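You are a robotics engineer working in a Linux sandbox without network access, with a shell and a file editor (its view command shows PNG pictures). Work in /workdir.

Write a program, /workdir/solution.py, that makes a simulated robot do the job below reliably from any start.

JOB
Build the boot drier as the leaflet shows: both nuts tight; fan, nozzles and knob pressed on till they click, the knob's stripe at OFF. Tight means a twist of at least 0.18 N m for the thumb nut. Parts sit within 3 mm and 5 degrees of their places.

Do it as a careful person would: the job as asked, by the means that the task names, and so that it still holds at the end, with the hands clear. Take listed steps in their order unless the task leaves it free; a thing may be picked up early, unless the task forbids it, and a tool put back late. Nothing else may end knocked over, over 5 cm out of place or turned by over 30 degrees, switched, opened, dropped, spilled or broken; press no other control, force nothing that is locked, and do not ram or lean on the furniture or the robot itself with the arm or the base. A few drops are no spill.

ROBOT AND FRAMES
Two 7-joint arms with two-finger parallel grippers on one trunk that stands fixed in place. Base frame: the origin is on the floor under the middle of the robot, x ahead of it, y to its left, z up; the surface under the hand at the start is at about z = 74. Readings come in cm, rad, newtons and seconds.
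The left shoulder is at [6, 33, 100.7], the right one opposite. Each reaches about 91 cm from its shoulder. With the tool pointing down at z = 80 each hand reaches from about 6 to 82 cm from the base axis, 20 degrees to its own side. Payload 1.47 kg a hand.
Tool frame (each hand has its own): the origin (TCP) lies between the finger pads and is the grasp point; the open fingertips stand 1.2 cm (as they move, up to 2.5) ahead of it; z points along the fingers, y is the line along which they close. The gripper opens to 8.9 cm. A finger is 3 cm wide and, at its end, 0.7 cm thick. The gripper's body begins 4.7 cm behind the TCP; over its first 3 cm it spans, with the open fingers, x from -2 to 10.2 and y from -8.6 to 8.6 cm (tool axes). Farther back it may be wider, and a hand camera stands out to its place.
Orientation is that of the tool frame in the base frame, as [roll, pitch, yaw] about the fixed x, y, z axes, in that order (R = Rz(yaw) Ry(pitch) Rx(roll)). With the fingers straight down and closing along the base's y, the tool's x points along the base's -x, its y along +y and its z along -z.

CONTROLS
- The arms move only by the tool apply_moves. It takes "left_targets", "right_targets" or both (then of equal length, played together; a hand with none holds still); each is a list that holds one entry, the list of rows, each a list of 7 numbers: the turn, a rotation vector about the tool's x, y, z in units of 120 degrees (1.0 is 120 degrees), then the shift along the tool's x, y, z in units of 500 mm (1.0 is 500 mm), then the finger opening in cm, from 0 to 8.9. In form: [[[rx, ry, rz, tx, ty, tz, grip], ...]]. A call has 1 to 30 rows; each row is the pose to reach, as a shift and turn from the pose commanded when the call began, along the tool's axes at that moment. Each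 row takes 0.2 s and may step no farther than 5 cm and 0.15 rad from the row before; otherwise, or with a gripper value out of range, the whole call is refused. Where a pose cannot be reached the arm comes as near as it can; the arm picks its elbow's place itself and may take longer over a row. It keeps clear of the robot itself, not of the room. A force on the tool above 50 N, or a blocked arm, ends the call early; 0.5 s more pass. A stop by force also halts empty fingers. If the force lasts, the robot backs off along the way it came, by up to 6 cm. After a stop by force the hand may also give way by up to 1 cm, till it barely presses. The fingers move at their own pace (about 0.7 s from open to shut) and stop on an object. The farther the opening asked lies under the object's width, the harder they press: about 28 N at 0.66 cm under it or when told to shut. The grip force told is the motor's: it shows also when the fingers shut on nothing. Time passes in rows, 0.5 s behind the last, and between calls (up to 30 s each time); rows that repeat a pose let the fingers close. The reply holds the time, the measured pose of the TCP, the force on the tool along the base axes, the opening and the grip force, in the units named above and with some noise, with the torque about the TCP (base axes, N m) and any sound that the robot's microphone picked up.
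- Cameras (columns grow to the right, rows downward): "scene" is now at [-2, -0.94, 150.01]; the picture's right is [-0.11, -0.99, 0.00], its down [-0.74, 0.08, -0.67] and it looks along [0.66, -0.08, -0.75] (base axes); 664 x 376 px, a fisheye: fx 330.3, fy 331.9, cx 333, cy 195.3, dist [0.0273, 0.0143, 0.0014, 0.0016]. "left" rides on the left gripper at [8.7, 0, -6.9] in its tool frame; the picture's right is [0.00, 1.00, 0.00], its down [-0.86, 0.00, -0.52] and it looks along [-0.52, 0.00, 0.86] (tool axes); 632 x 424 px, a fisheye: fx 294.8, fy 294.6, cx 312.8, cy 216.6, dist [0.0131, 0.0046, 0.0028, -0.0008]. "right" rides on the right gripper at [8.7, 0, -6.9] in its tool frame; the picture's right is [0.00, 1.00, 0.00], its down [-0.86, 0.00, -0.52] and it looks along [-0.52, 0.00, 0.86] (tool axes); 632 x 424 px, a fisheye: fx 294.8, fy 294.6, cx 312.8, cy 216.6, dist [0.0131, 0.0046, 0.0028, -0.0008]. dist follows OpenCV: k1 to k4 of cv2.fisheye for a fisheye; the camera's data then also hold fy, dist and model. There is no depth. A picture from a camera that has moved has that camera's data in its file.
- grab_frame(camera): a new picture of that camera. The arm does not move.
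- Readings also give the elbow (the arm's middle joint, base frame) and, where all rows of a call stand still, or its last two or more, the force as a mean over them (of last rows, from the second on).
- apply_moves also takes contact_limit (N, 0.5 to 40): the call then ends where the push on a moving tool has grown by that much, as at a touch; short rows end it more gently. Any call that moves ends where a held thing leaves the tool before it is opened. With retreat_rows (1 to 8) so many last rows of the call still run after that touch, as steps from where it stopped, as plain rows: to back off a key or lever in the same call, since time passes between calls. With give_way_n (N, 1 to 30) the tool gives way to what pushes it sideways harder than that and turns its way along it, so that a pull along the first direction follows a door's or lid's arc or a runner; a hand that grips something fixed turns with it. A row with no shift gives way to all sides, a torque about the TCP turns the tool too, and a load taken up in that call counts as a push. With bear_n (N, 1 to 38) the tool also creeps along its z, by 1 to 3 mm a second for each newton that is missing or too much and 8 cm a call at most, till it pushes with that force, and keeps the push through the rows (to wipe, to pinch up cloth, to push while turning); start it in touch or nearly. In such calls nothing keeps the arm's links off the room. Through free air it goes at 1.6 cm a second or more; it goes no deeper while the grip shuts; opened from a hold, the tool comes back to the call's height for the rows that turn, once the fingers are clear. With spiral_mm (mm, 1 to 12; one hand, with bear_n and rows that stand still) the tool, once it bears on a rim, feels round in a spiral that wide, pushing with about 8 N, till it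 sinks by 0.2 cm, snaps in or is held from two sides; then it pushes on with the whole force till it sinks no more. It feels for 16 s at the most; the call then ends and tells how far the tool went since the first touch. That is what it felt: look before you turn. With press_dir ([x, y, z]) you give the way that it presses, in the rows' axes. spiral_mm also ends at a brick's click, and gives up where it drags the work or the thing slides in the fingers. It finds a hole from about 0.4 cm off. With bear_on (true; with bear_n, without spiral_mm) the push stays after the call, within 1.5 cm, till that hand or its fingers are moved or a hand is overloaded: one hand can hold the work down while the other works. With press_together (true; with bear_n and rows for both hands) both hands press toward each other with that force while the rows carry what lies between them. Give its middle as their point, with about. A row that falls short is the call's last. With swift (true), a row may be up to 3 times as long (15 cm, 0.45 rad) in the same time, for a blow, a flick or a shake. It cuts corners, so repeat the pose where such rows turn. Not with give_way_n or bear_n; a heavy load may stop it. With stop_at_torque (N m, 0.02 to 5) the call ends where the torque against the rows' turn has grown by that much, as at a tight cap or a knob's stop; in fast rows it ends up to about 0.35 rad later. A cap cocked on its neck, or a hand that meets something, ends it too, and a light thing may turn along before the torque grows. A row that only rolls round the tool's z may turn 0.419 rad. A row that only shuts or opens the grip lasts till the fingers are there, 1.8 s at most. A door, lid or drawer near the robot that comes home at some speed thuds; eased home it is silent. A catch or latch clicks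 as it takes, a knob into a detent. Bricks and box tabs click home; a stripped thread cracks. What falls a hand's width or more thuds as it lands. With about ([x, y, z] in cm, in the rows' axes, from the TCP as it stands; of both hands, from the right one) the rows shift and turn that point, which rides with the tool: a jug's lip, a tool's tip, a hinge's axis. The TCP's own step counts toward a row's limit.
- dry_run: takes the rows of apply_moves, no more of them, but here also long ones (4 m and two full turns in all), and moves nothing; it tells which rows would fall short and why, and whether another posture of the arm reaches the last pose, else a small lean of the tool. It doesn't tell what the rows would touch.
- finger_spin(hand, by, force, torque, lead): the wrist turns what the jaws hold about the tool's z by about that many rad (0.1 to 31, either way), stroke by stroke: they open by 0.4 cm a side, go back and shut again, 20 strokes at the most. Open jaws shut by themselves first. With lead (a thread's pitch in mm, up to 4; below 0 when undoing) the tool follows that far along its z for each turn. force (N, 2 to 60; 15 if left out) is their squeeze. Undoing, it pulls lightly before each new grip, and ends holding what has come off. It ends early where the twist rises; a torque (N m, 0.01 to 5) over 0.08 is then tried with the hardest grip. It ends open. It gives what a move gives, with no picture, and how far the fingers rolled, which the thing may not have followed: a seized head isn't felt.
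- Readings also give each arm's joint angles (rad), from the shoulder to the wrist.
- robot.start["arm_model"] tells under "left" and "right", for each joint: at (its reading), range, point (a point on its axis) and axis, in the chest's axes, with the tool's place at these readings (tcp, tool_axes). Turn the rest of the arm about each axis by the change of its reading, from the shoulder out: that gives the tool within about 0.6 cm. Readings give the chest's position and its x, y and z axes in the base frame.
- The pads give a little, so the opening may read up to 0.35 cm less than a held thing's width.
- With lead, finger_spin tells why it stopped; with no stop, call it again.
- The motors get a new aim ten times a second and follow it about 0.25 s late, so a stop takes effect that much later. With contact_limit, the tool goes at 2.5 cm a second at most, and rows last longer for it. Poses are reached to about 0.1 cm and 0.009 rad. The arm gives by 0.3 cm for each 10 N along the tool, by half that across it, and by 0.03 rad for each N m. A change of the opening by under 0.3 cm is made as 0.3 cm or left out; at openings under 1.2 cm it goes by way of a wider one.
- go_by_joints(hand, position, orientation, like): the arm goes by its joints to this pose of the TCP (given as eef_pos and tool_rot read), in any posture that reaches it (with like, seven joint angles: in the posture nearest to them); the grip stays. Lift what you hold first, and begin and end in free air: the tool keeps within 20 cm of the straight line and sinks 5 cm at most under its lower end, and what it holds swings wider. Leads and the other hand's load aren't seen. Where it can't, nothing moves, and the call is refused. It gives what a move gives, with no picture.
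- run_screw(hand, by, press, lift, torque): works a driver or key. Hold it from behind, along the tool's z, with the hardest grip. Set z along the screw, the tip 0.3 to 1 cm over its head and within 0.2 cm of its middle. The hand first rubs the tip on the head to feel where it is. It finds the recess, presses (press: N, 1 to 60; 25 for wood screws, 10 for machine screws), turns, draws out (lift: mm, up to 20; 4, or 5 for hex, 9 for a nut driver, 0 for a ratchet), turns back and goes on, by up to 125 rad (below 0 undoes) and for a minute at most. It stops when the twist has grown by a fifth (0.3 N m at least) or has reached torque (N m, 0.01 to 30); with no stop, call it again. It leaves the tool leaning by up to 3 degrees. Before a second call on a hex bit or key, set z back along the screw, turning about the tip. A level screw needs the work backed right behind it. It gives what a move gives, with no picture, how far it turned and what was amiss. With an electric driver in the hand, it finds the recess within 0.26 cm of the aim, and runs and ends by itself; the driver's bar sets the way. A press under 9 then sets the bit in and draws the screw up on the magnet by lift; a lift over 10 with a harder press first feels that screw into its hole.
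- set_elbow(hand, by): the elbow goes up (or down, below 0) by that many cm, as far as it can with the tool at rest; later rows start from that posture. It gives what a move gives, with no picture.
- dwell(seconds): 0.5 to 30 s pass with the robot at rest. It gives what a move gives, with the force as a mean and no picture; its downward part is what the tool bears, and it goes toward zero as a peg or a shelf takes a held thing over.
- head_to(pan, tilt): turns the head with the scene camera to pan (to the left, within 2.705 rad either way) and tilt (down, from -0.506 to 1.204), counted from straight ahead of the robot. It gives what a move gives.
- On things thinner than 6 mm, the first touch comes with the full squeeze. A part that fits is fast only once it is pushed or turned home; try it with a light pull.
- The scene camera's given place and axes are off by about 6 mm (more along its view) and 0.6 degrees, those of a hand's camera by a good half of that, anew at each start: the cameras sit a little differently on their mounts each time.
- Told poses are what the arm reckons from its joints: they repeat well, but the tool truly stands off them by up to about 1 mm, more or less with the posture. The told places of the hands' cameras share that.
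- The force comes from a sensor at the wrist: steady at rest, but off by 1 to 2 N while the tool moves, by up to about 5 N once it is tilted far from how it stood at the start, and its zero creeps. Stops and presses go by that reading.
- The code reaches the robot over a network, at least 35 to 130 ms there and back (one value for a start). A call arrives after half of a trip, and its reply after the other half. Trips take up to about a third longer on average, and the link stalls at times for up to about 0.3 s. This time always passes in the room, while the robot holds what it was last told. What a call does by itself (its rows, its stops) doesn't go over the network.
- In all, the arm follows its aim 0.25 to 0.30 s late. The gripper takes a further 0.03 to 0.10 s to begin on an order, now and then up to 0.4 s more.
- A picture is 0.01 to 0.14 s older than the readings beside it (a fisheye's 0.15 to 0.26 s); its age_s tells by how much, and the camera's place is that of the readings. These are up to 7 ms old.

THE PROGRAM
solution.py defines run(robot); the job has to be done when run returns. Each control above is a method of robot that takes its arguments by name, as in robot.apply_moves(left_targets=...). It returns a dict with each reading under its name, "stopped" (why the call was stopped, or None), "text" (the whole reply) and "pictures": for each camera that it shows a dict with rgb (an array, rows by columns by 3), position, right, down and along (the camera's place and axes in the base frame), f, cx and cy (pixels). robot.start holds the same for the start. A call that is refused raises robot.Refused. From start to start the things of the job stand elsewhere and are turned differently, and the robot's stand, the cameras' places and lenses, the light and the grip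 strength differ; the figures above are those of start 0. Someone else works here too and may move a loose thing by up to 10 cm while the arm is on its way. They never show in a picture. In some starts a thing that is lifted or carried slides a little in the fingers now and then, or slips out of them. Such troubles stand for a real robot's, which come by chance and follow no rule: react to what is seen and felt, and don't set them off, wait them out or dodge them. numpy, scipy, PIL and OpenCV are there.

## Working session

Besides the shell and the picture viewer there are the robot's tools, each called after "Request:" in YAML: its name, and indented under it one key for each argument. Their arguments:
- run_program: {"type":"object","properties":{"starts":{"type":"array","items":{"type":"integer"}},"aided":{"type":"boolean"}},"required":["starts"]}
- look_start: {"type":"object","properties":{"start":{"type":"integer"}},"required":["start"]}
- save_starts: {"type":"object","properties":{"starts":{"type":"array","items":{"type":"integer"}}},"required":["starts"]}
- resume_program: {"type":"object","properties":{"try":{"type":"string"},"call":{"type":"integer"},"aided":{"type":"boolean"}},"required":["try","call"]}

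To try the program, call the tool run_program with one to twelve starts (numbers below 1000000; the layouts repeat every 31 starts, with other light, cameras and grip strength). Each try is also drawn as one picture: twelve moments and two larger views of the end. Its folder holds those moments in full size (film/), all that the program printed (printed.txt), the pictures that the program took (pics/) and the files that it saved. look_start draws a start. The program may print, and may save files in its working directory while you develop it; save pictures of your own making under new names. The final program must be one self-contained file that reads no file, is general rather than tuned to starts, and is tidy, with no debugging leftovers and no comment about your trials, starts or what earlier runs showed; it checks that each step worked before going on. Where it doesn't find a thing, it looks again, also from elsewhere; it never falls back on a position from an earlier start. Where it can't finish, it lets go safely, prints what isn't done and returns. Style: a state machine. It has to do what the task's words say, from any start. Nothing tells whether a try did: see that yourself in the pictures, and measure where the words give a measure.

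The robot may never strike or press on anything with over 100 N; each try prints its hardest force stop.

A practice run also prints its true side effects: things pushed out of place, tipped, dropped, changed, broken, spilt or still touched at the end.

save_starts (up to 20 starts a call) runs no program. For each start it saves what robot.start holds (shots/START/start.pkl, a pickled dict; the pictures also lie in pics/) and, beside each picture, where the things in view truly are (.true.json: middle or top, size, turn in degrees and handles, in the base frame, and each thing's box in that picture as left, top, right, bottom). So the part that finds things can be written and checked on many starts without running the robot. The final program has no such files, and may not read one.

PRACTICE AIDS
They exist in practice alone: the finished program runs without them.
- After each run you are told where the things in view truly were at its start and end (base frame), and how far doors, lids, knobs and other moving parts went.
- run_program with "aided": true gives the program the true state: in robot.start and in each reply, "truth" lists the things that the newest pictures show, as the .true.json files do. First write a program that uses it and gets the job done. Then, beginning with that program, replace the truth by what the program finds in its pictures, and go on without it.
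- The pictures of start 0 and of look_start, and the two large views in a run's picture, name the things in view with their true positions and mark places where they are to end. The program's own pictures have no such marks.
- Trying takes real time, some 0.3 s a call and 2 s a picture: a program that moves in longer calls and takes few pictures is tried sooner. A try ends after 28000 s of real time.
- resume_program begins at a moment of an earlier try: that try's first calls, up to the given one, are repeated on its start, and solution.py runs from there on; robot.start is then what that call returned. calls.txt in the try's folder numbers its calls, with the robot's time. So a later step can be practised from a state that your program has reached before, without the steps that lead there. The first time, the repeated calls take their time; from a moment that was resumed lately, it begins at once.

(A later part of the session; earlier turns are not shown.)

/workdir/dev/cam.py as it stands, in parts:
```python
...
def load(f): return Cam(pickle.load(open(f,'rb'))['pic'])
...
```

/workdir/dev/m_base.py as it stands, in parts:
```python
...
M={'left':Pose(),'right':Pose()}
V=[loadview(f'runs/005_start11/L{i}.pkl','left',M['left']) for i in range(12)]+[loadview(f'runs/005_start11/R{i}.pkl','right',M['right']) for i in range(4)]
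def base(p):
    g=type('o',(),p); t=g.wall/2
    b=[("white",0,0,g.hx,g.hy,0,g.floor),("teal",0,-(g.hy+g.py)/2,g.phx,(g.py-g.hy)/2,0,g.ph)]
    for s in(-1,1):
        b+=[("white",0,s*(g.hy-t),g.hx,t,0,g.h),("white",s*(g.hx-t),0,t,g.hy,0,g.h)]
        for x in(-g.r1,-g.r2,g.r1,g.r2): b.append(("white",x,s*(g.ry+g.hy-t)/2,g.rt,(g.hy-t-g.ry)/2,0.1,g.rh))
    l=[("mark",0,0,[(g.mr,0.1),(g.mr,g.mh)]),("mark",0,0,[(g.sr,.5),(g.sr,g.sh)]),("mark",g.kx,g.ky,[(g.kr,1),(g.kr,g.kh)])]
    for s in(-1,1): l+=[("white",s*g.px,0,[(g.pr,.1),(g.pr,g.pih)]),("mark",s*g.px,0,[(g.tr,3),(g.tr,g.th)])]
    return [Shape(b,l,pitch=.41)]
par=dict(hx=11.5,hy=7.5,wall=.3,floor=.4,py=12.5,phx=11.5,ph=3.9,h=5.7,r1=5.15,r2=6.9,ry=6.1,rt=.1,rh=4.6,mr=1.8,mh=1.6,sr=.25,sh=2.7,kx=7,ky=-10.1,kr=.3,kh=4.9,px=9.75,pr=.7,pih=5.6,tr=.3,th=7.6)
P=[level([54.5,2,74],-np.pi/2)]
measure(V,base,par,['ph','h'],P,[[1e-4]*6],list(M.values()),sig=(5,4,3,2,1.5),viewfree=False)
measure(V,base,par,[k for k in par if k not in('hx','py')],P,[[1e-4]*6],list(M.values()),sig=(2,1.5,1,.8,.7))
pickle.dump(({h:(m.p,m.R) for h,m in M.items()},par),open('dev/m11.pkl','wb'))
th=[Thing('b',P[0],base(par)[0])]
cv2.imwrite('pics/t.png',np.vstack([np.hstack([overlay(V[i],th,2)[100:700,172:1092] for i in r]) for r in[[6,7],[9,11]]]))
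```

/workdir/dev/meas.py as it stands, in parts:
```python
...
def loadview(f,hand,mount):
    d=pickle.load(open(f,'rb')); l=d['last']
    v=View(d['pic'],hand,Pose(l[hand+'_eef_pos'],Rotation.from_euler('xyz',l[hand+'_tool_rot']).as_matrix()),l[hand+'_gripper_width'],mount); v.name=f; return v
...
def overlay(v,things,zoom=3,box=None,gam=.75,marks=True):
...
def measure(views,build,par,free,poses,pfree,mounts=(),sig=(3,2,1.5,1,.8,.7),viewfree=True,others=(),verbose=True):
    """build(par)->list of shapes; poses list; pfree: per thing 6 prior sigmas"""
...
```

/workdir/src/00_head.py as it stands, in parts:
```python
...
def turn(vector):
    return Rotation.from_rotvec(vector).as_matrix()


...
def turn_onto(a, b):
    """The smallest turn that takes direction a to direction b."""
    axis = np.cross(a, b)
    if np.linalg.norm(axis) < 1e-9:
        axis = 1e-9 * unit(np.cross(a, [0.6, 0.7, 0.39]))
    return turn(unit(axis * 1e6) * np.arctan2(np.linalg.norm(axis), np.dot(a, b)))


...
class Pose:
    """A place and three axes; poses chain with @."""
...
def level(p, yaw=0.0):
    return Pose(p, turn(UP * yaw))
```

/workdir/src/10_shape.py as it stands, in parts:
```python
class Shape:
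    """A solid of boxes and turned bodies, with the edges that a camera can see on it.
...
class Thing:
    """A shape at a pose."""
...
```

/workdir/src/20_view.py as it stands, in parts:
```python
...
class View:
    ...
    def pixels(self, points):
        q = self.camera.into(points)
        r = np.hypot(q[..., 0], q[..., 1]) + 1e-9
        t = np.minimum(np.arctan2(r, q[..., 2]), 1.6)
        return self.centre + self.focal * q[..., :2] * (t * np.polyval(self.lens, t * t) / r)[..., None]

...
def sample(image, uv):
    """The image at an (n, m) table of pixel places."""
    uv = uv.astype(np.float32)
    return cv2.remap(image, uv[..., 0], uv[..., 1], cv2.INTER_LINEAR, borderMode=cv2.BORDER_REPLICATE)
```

View /workdir/pics/t.png

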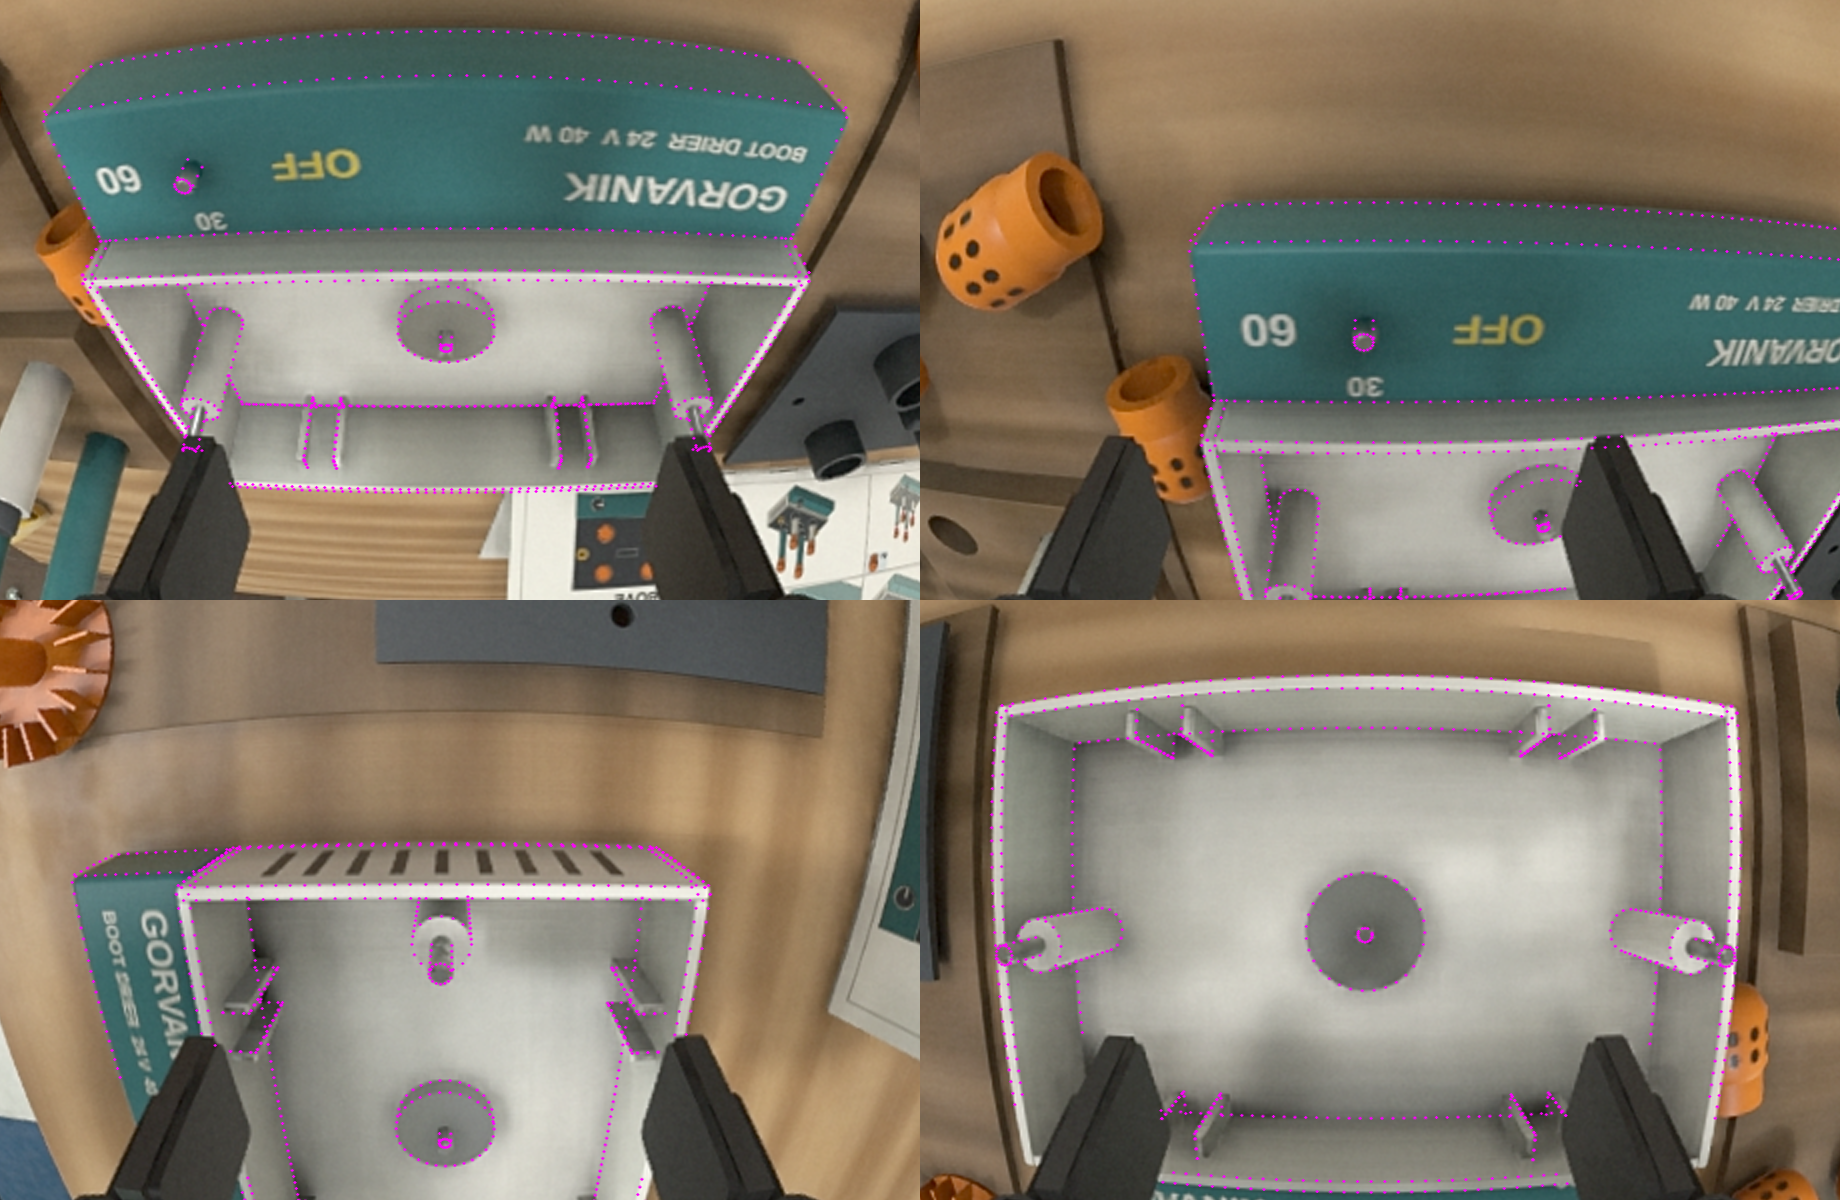

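```bash
cd /workdir && python3 - <<'E'
s=open('dev/m_base.py').read()
s=s.replace("floor=.4,py=12.5,phx=11.5,ph=3.9,h=5.7,r1=5.15,r2=6.9,ry=6.1,rt=.1,rh=4.6,mr=1.8,mh=1.6,sr=.25,sh=2.7,kx=7,ky=-10.1,kr=.3,kh=4.9,px=9.75,pr=.7,pih=5.6,tr=.3,th=7.6","floor=.6,py=12.5,phx=11.5,ph=3.9,h=5.6,r1=5.25,r2=7.15,ry=6.2,rt=.12,rh=4.6,mr=2,mh=1.8,sr=.25,sh=2.6,kx=7,ky=-10.2,kr=.3,kh=4.9,px=9.8,pr=.8,pih=5.6,tr=.3,th=7.6").replace("wall=.3","wall=.35")
s=s.replace("measure(V,base,par,['ph','h'],","measure(V,base,par,[],").replace("not in('hx','py')","not in('hx','th')").replace("sig=(2,1.5,1,.8,.7))","sig=(1.5,1,.8,.7,.7,.6))")
s=s.replace("g.mr,0.1)","g.mr,g.floor)").replace("(g.pr,.1)","(g.pr,g.floor)").replace("(g.sr,.5)","(g.sr,g.mh)").replace("(g.kr,1)","(g.kr,g.ph)").replace("(g.tr,3)","(g.tr,g.pih)").replace("/2,0.1,g.rh","/2,g.floor,g.rh")
s=s[:s.index("cv2.imwrite")]
s+='''
VC=[loadview(f'runs/005_start11/L{i}.pkl','left',M['left']) for i in [12,14,15,16,17,18,4]]
def cover(p):
    g=type('o',(),p)
    b=[("dark",0,0,g.hx,g.hy,0,g.t),("dark",0,0,g.gx,g.gy,g.t,g.gh)]
    l=[];r=[]
    for s in(-1,1):
        r.append((s*g.ox,0,g.orr,g.t,1))
        for y in(g.y1,g.y2):
            l.append(("dark",s*g.sx,y,[(g.so,g.t),(g.so,g.sh)])); r.append((s*g.sx,y,g.si,g.sh,1))
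    return [Shape(b,l,r,pitch=.31)]
pc=dict(hx=11.5,hy=7.5,t=.5,gx=2.1,gy=.6,gh=2.5,ox=9.8,orr=.4,y1=-4,y2=4,sx=5,so=1.85,sh=2.9,si=1.48)
PC=[level([60,31,75.7],-np.pi/2)]
measure(VC,cover,pc,['t','sx','y1','y2','sh'],PC,[[1e-4]*6],sig=(6,5,4,3,2,1.5))
measure(VC,cover,pc,list(pc),PC,[[1e-4]*6],sig=(3,2,1.5,1,.8,.7))
tc=[Thing('b',PC[0],cover(pc)[0])]
cv2.imwrite('pics/t.png',np.vstack([np.hstack([overlay(V[i],th,2)[100:700,172:1092] for i in [7,11]]),np.hstack([overlay(VC[i],tc,2,gam=.5)[100:700,172:1092] for i in [1,3]])]))
'''
open('dev/m_base.py','w').write(s)
E
time python3 dev/m_base.py
```

```text
rms 0.97 support 0.75 
 pose [54.499  2.    74.   ] z [-0.003  0.     1.   ] yaw -90.05
 mount [ 0.064 -0.014 -0.622] [-0.061  0.583  0.295]
 mount [-0.432  0.29   0.088] [ 0.326  0.713 -0.111]
 view off rms [0. 0. 0. 0. 0. 0.]
rms 0.39 support 0.71 hy=7.505(0.00) wall=0.399(0.00) floor=0.533(0.03) py=12.457(0.01) phx=11.468(0.01) ph=3.494(0.02) h=5.231(0.02) r1=5.285(0.01) r2=7.135(0.01) ry=6.218(0.01) rt=0.187(0.01) rh=4.132(0.03) mr=1.987(0.01) mh=1.402(0.03) sr=0.264(0.01) sh=2.183(0.04) kx=7.026(0.01) ky=-10.214(0.01) kr=0.225(0.01) kh=4.523(0.03) px=9.819(0.01) pr=0.808(0.01) pih=5.256(0.02) tr=0.266(0.01)
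 pose [54.499  2.    74.   ] z [-0.003  0.     1.   ] yaw -90.05
 mount [ 0.178 -0.185 -0.27 ] [-0.203  0.335  0.047]
 mount [-0.446 -0.098  0.483] [-0.257  0.745 -0.102]
 view off rms [0.045 0.038 0.036 0.089 0.082 0.075]
rms 0.73 support 0.75 t=0.186(0.02) sx=5.017(0.01) y1=-4.233(0.01) y2=4.218(0.01) sh=2.535(0.02)
 pose [60.  31.  75.7] z [-0. -0.  1.] yaw -90.00
 view off rms [0.05  0.04  0.055 0.059 0.081 0.045]
rms 0.40 support 0.70 hx=11.504(0.02) hy=7.505(0.01) t=0.100(0.03) gx=2.115(0.02) gy=0.653(0.01) gh=2.196(0.05) ox=9.821(0.02) orr=0.329(0.01) y1=-4.211(0.01) y2=4.203(0.01) sx=5.004(0.01) so=1.385(0.01) sh=2.556(0.03) si=1.393(0.01)
 pose [60.  31.  75.7] z [-0. -0.  1.] yaw -90.01
 view off rms [0.046 0.038 0.03  0.058 0.073 0.036]
real	0m20.093s
user	0m24.046s
sys	0m0.232s
```

View /workdir/pics/t.png

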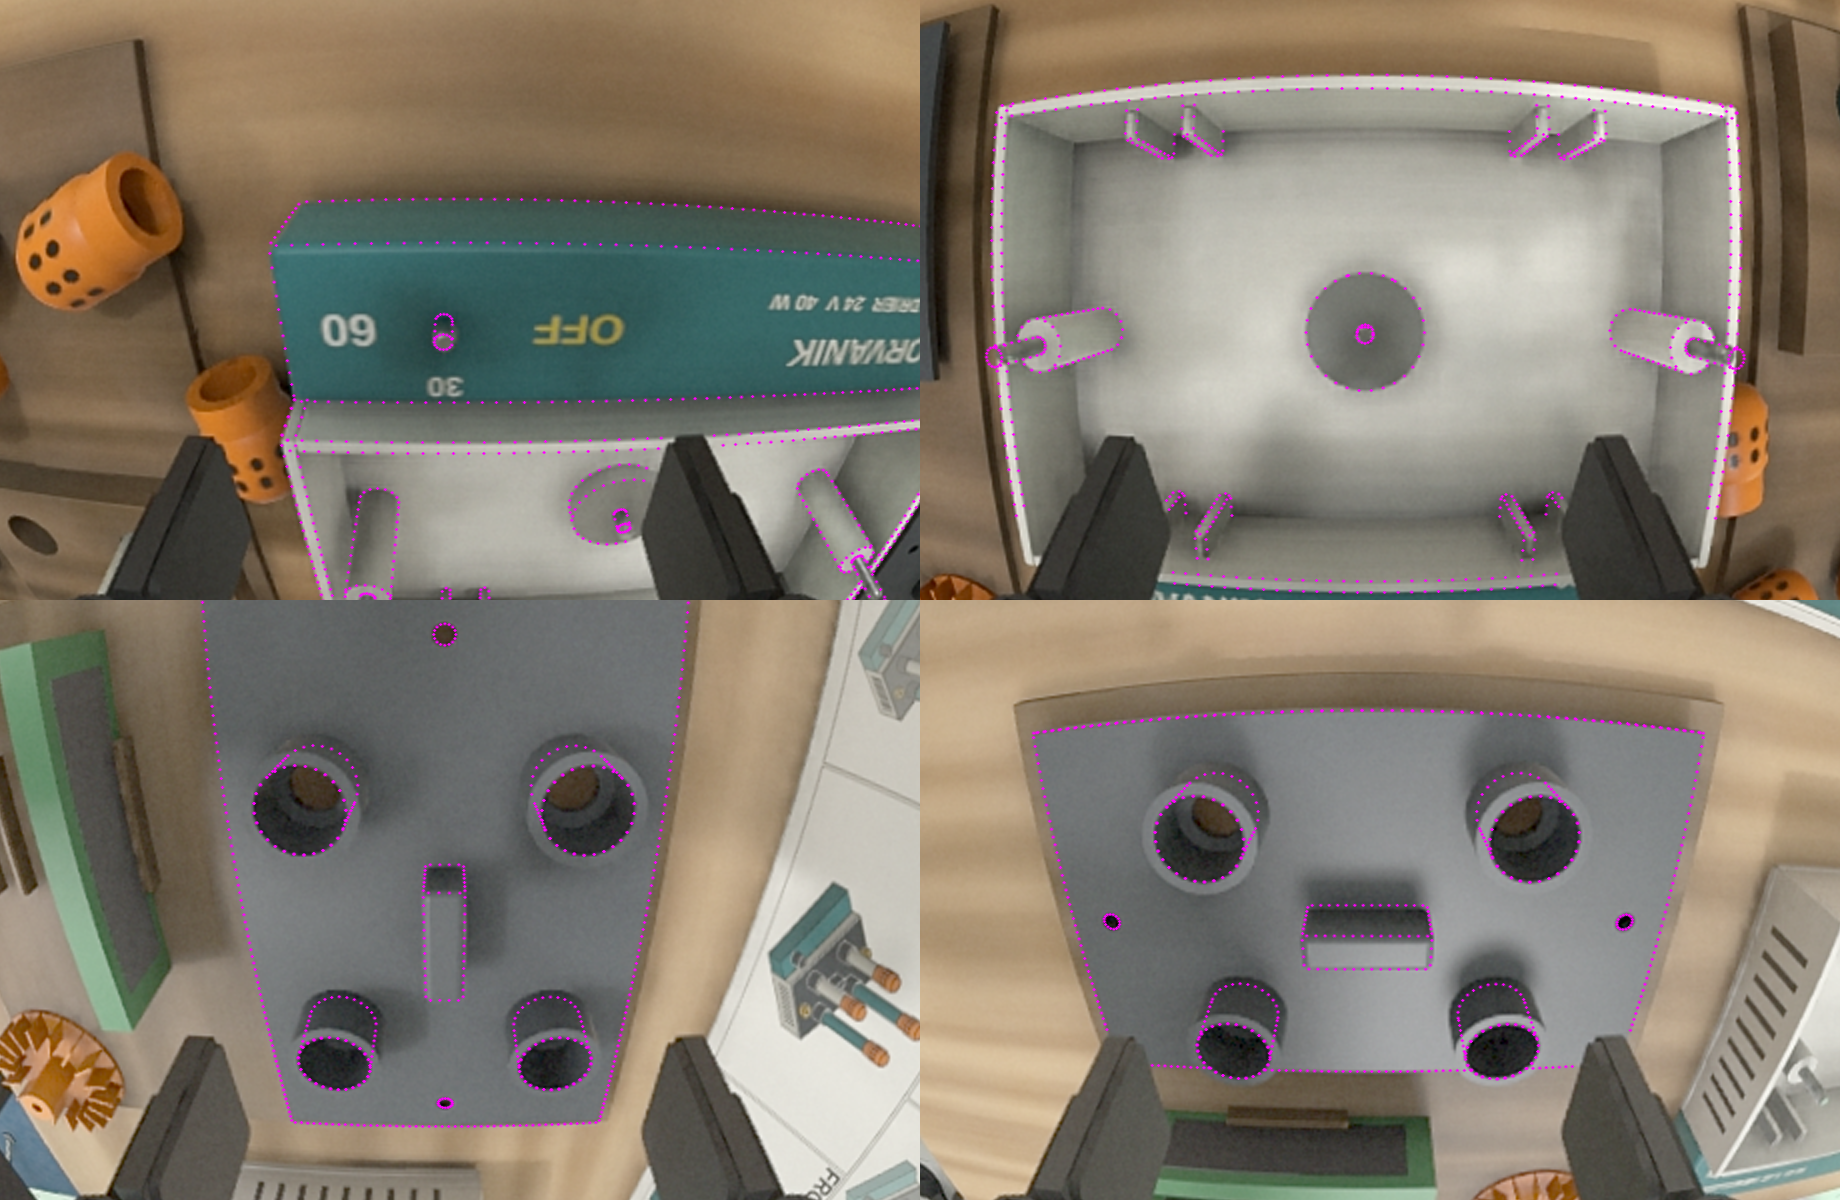

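```bash
cd /workdir && cat > src/15_parts.py <<'E'
# ---------------------------------------------------------------- the parts
# The base's x runs along its length and its y away from the timer panel; a turned part's z is its axis, upright as built.

RIM = 5.6
STUDS = [(-9.8, 0.0), (9.8, 0.0)]
SLOTS = [-6.2, 6.2]
TIMER = (7.0, -10.2)
BACK_SOCKETS = [(-5.0, 4.2), (5.0, 4.2)]
FRONT_SOCKETS = [(-5.0, -4.2), (5.0, -4.2)]

SHAPES = {
    "base": Shape(
        [("white", 0, 0, 11.5, 7.5, 0, 0.9), ("teal", 0, -10, 11.5, 2.5, 0, 3.85)]
        + [("white", 0, s * 7.3, 11.5, 0.2, 0, RIM) for s in (-1, 1)]
        + [("white", s * 11.3, 0, 0.2, 7.5, 0, RIM) for s in (-1, 1)]
        + [("mark", x + d, y, 0.17, 0.5, 0.9, 4.5) for x in SLOTS for d in (-0.92, 0.92) for y in (-6.7, 6.7)],
        [("mark", 0, 0, [(2.0, 0.9), (2.0, 1.78)]), ("mark", 0, 0, [(0.26, 1.78), (0.26, 2.55)]),
         ("mark", *TIMER, [(0.26, 3.85), (0.26, 4.9)])]
        + [("mark", *at, [(0.8, 0.9), (0.8, RIM)]) for at in STUDS]
        + [("mark", *at, [(0.28, RIM), (0.28, 7.6)]) for at in STUDS], pitch=0.5),
}
E
cat > dev/m_small.py <<'E'
exec(open('dev/meas.py').read()); exec(open('src/15_parts.py').read())
M={'left':Pose(),'right':Pose()}
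L={i:loadview(f'runs/004_start0/p{i}.pkl','left',M['left']) for i in range(12)}
Q={i:loadview(f'runs/004_start0/q{i}.pkl','right',M['right']) for i in range(11)}
P=[level([49.7,-2.1,74],np.pi/2)]
measure([L[i] for i in (1,2,6,7,8,9,10,11)]+[Q[i] for i in(9,10,6,5,4)],lambda p:[SHAPES['base']],{},[],P,[[.1,.1,1e-4,1e-4,1e-4,.02]],list(M.values()),sig=(6,5,4,3,2,1.5,1,.8,.7))
pickle.dump({h:(m.p,m.R) for h,m in M.items()},open('dev/m0.pkl','wb'))
def pv(v,o,a,b,r,ppc=60,gam=.7):
    u,w=np.meshgrid(np.arange(-r,r,1/ppc),np.arange(r,-r,-1/ppc))
    uv=v.pixels(np.array(o,float)+u[...,None]*np.array(a,float)+w[...,None]*np.array(b,float)).astype(np.float32)
    im=cv2.remap(v.rgb,uv[...,0],uv[...,1],cv2.INTER_CUBIC)[...,::-1]; im=(255*(im/255.)**gam).astype(np.uint8); ov=im.copy()
    for k in range(-int(r),int(r)+1):
        x=int((k+r)*ppc); cv2.line(ov,(x,0),(x,9999),(255,255,0),1); cv2.line(ov,(0,x),(9999,x),(255,255,0),1)
    return cv2.resize(cv2.addWeighted(im,.75,ov,.25,0),(420,420))
ims=[pv(Q[3],[57,-37,76.7],[0,1,0],[-1,0,0],3.5),pv(Q[2],[65.1,-44.4,75.2],[1,0,0],[0,1,0],2),pv(Q[7],[65.1,-44.4,75.2],[1,0,0],[0,1,0],2),pv(Q[1],[52.5,-43.9,75.6],[1,0,0],[0,1,0],2),
 pv(Q[9],[60,-15.2,78.6],[0,.85,.53],[1,0,0],6),pv(Q[7],[48.2,-48.5,84],[1,0,0],[0,1,0],2),pv(Q[10],[69,-30.5,88],[0,1,0],[0,0,1],3.5),pv(Q[0],[49.5,-39,76.9],[1,0,0],[0,1,0],2),
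 pv(L[1],[46.6,16.6,76.5],[1,0,0],[0,1,0],4.5),pv(L[2],[46.6,16.6,76.9],[0,1,0],[0,0,1],5),pv(L[5],[37.9,29.8,75.6],[1,0,0],[0,1,0],8),pv(Q[4],[52.5,-43.9,75],[1,0,0],[0,0,1],2.5)]
cv2.imwrite('pics/t.png',np.vstack([np.hstack(ims[r*4:r*4+4]) for r in range(3)]))
E
python3 dev/m_small.py
```

```text
rms 0.44 support 0.70 
 pose [49.77  -2.123 74.   ] z [-0.  0.  1.] yaw 89.47
 mount [-0.075 -0.154 -0.54 ] [0.062 0.019 0.036]
 mount [0.054 0.287 0.503] [ 0.236 -0.052 -0.252]
 view off rms [0.011 0.026 0.023 0.047 0.029 0.027]
```

View /workdir/pics/t.png

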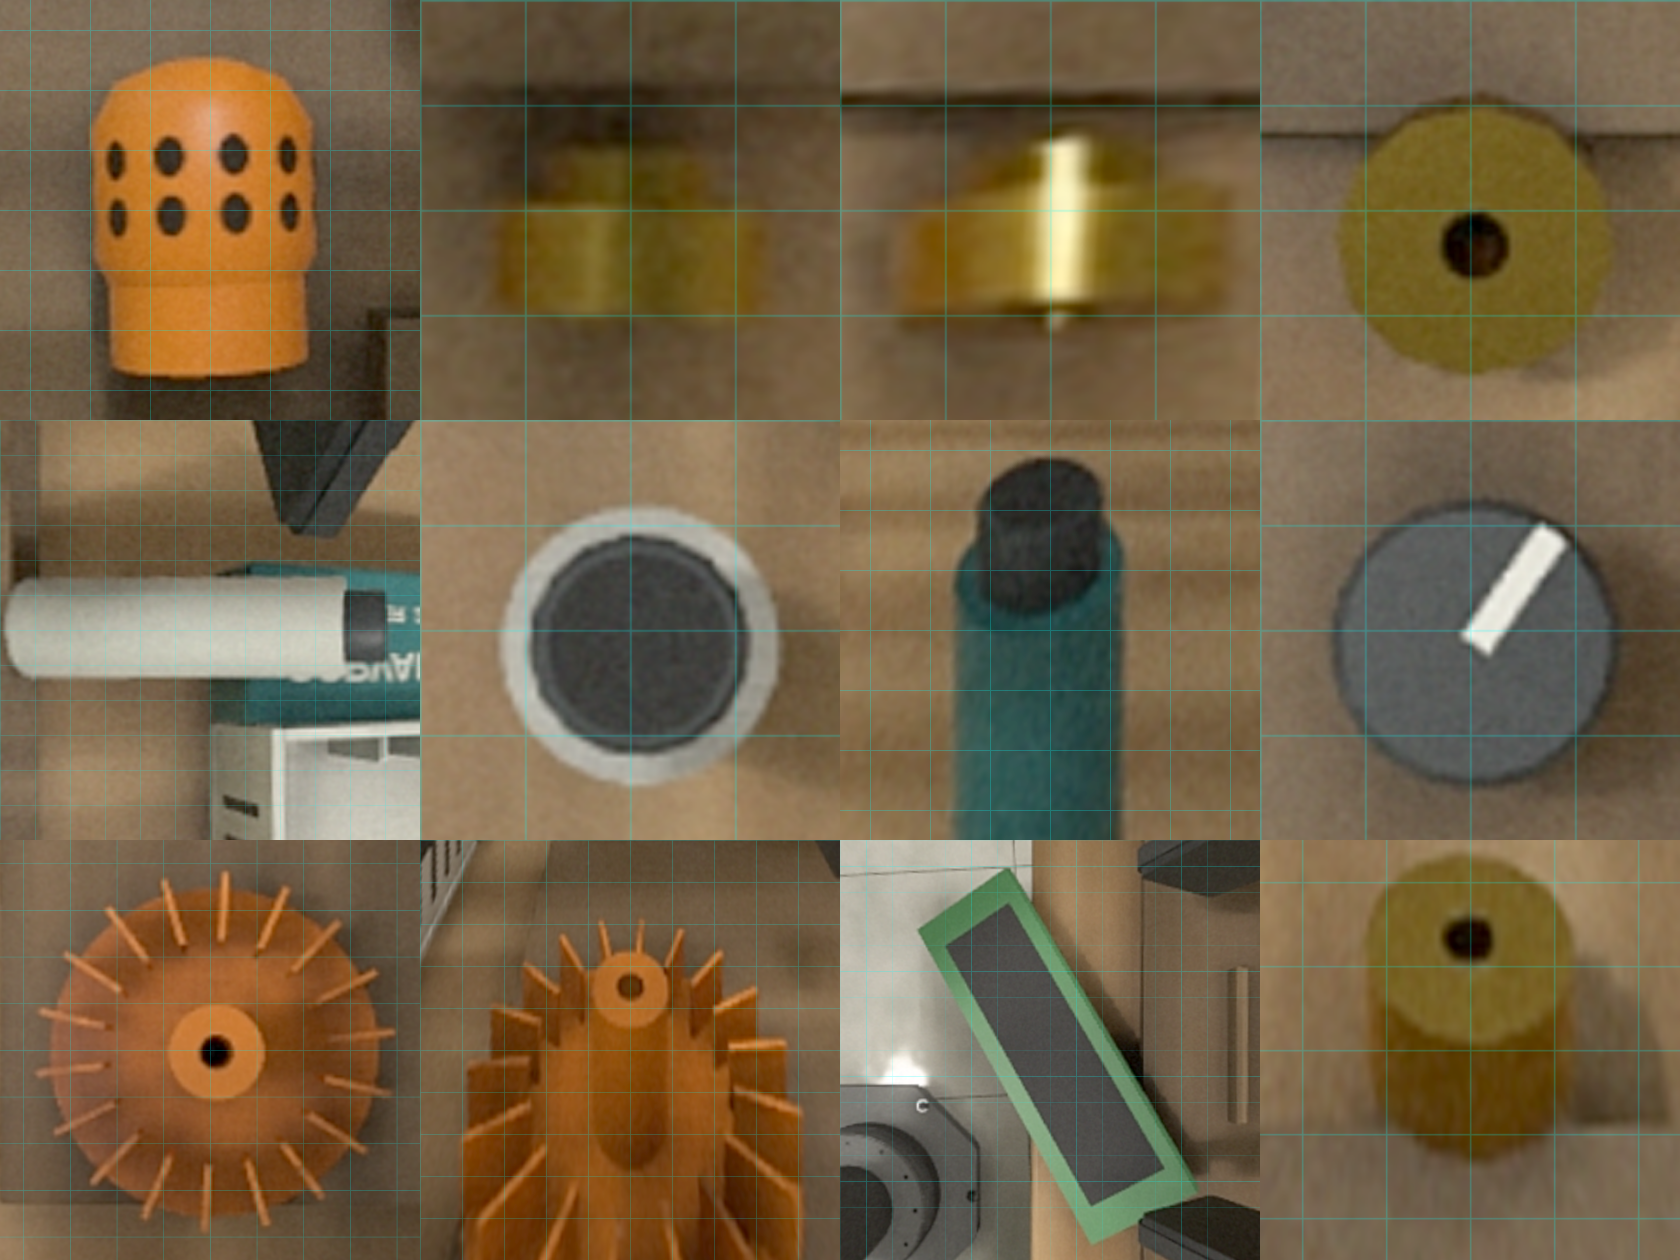

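```bash
cd /workdir && cat > dev/m_small2.py <<'E'
exec(open('dev/meas.py').read()); exec(open('src/15_parts.py').read())
M={h:Pose(*m) for h,m in pickle.load(open('dev/m0.pkl','rb')).items()}
L={i:loadview(f'runs/004_start0/p{i}.pkl','left',M['left']) for i in range(12)}
Q={i:loadview(f'runs/004_start0/q{i}.pkl','right',M['right']) for i in range(11)}
def G(p): return type('o',(),p)
def noz(p):
    g=G(p); return [Shape([],[("orange",0,0,[(g.r0,0),(g.r0,g.z1),(g.r1,g.z2),(g.r1,g.z3),(g.r4,g.z4),(g.r5,4.8)])],[(0,0,g.ri,0,-1)],pitch=.21)]*4
par=dict(r0=1.55,z1=1.5,r1=1.8,z2=2.0,z3=3.8,r4=1.4,z4=4.5,r5=.5,ri=1.05)
def lying(c,a,h):
    a=np.array([np.cos(np.radians(a)),np.sin(np.radians(a)),0]); return Pose(np.array(c)-h*a,turn_onto(UP,a))
P=[level([53,-23,74.9]),level([46,-23,74.9]),lying([57,-37,76.7],170,2.4),lying([51.4,-30.9,76.7],-65,2.4)]
V=[Q[i] for i in(0,2,3,4,5,6,9,10)]
measure(V,noz,par,[],P,[[.1,.1,.03,.05,.05,.05]]*4,sig=(4,3,2))
measure(V,noz,par,list(par),P,[[.1,.1,.03,.05,.05,.05]]*4,sig=(2,1.5,1,.8,.7))
ims=[overlay(Q[i],[Thing('n',P[k],noz(par)[0])],4,(420,420)) for i,k in[(3,2),(6,3),(6,1)]]
def fan(p):
    g=G(p); return [Shape([],[("orange",0,0,[(g.r,0),(g.r,g.t)]),("orange",0,0,[(g.hr,g.t),(g.hr,3.4)])],[(0,0,g.ri,3.4,1)],pitch=.21)]
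par=dict(r=3.8,t=.25,hr=.9,ri=.3); P=[level([46.6,16.6,74.9])]
measure([L[i] for i in(1,2,3,4,5,7,8,9)],fan,par,list(par),P,[[.1,.1,.1,.003,.003,.05]],sig=(3,2,1.5,1,.8,.7))
ims+=[overlay(L[2],[Thing('n',P[0],fan(par)[0])],2,(420,420))]
def tube(p):
    g=G(p); return [Shape([],[("white",0,0,[(g.rb,0),(g.r,.3),(g.r,l-g.s)]),("dark",0,0,[(g.sr,l-g.s),(g.sr,l)])],pitch=.21) for l in(10.2,10.2,15.2,15.2)]
par=dict(rb=1.25,r=1.35,s=1.2,sr=1.0); a=np.array([0,.848,.53])
P=[level([48.2,-48.5,74]),Pose(np.array([60,-15.2,78.6])-5.1*a,turn_onto(UP,a)),level([69,-23.5,74.9]),level([69,-30.5,74.9])]
V=[Q[i] for i in(0,1,2,7,8,9,10)]+[L[9],L[10],L[11]]
measure(V,tube,par,[],P,[[.1,.1,.1,.03,.03,.05]]*4,sig=(4,3,2))
measure(V,tube,par,list(par),P,[[.1,.1,.1,.03,.03,.05]]*4,sig=(2,1.5,1,.8,.7))
ims+=[overlay(Q[9],[Thing('n',P[1],tube(par)[1])],3,(420,420))]
def knob(p):
    g=G(p); return [Shape([],[("dark",0,0,[(g.r,0),(g.r2,g.h)])],pitch=.21),Shape([],[("brass",0,0,[(g.cr,0),(g.cr,g.ch)]),("brass",0,0,[(g.nr,g.ch),(g.nr,1.5)])],[(0,0,g.ri,1.5,1)],pitch=.21)]
par=dict(r=1.4,r2=1.35,h=2,cr=.7,ch=.5,nr=1.28,ri=.3); P=[level([49.5,-39,74.9]),Pose([52.5,-43.7,74.2],turn([.26,0,0]))]
measure([Q[i] for i in(0,1,2,3,4,6,7)],knob,par,list(par),P,[[.1,.1,.02,.003,.003,.05],[.1,.1,.1,.05,.05,.05]],sig=(4,3,2,1.5,1,.8,.7))
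ims+=[overlay(Q[4],[Thing('n',P[k],knob(par)[k])],5,(420,420)) for k in(0,1)]
def filt(p):
    g=G(p); return [Shape([("green",0,0,g.hx,g.hy,0,g.h)],pitch=.31)]
par=dict(hx=.7,hy=7.05,h=4.5); P=[level([49.2,35,74.9],np.radians(8))]
measure([L[i] for i in(0,1,2,3,4)],filt,par,list(par),P,[[.1,.1,.02,.003,.003,.05]],sig=(4,3,2,1.5,1,.8,.7))
ims+=[overlay(L[3],[Thing('n',P[0],filt(par)[0])],1.6,(420,420))]
cv2.imwrite('pics/t.png',np.vstack([np.hstack(ims[r*4:r*4+4]) for r in range(2)]))
M={h:Pose(*m) for h,m in pickle.load(open('dev/m11.pkl','rb'))[0].items()}
def ortho(v,x0,x1,y0,y1,z,ppc=16):
    y,x=np.meshgrid(np.arange(y1,y0,-1/ppc),np.arange(x1,x0,-1/ppc))
    im=sample(v.rgb,v.pixels(np.stack([x,y,0*x+z],-1)))[...,::-1]; im=(255*(im/255.)**.7).astype(np.uint8)
    for k in range(x0,x1,2): cv2.putText(im,'-%d'%k if 0 else '%d_'%k,(0,int((x1-k)*ppc)),0,.35,(255,255,0),1)
    for k in range(y0,y1,2): cv2.putText(im,'|%d'%k,(int((y1-k)*ppc)-1,10),0,.3,(255,255,0),1)
    return im
R4=loadview('runs/005_start11/R4.pkl','right',M['right']);L17=loadview('runs/005_start11/L17.pkl','left',M['left'])
cv2.imwrite('pics/t2.png',np.hstack([ortho(L17,30,78,14,50,74.55),ortho(R4,30,78,-42,-8,74.55),ortho(R4,30,78,-42,-8,77)]))
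E
python3 dev/m_small2.py
```

```text
rms 0.70 support 0.83 
 pose [ 52.99  -23.153  74.964] z [0.015 0.019 1.   ] yaw -0.00
 pose [ 45.977 -23.132  74.99 ] z [0.012 0.016 1.   ] yaw -0.01
 pose [ 59.378 -37.032  76.792] z [-0.998 -0.039  0.041] yaw 79.12
 pose [ 50.68  -28.786  76.791] z [ 0.316 -0.948  0.044] yaw 17.29
 view off rms [0.022 0.04  0.045 0.07  0.038 0.039]
rms 0.37 support 0.78 r0=1.598(0.01) z1=1.089(0.06) r1=1.797(0.01) z2=1.793(0.06) z3=3.827(0.03) r4=1.401(0.03) z4=4.513(0.03) r5=0.727(0.05) ri=1.090(0.03)
 pose [ 53.006 -23.134  75.029] z [0.009 0.007 1.   ] yaw 0.00
 pose [ 45.989 -23.108  75.039] z [0.011 0.004 1.   ] yaw -0.01
 pose [ 59.391 -37.043  76.846] z [-0.999 -0.036  0.02 ] yaw 85.50
 pose [ 50.689 -28.769  76.844] z [ 0.309 -0.951  0.013] yaw 17.67
 view off rms [0.02  0.035 0.026 0.062 0.038 0.018]
rms 0.50 support 0.68 r=3.808(0.01) t=0.228(0.02) hr=0.886(0.01) ri=0.282(0.01)
 pose [46.68  16.581 74.931] z [-0.005  0.     1.   ] yaw 0.17
 view off rms [0.011 0.012 0.013 0.013 0.022 0.015]
rms 0.85 support 0.81 
 pose [ 48.245 -48.576  74.281] z [0.001 0.001 1.   ] yaw 0.01
 pose [ 59.996 -19.625  76.017] z [0.005 0.852 0.523] yaw -0.30
 pose [ 69.269 -23.63   75.65 ] z [-0.038 -0.001  0.999] yaw -0.02
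 pose [ 69.351 -30.788  75.486] z [-0.032  0.016  0.999] yaw 0.00
 view off rms [0.032 0.038 0.035 0.052 0.098 0.071]
rms 0.44 support 0.69 rb=1.266(0.03) r=1.388(0.00) s=1.145(0.02) sr=1.004(0.01)
 pose [ 48.181 -48.626  74.206] z [0.006 0.005 1.   ] yaw 0.01
 pose [ 60.018 -19.701  75.99 ] z [0.005 0.851 0.525] yaw -0.32
 pose [ 69.1   -23.692  74.968] z [-0.002  0.005  1.   ] yaw -0.05
 pose [ 69.066 -30.733  74.985] z [0.001 0.006 1.   ] yaw -0.04
 view off rms [0.016 0.026 0.011 0.05  0.039 0.042]
rms 0.41 support 0.74 r=1.365(0.01) r2=1.267(0.01) h=2.100(0.04) cr=0.717(0.08) ch=0.500(0.04) nr=1.271(0.01) ri=0.292(0.01)
 pose [ 49.529 -39.153  74.967] z [-0.001  0.004  1.   ] yaw -0.11
 pose [ 52.53  -43.889  74.386] z [-0.011 -0.25   0.968] yaw -0.14
 view off rms [0.023 0.014 0.016 0.02  0.044 0.009]
rms 0.30 support 0.79 hx=0.707(0.01) hy=7.064(0.02) h=4.418(0.02)
 pose [49.343 35.023 74.956] z [-0.008 -0.001  1.   ] yaw 8.05
 view off rms [0.007 0.015 0.009 0.027 0.02  0.022]
```

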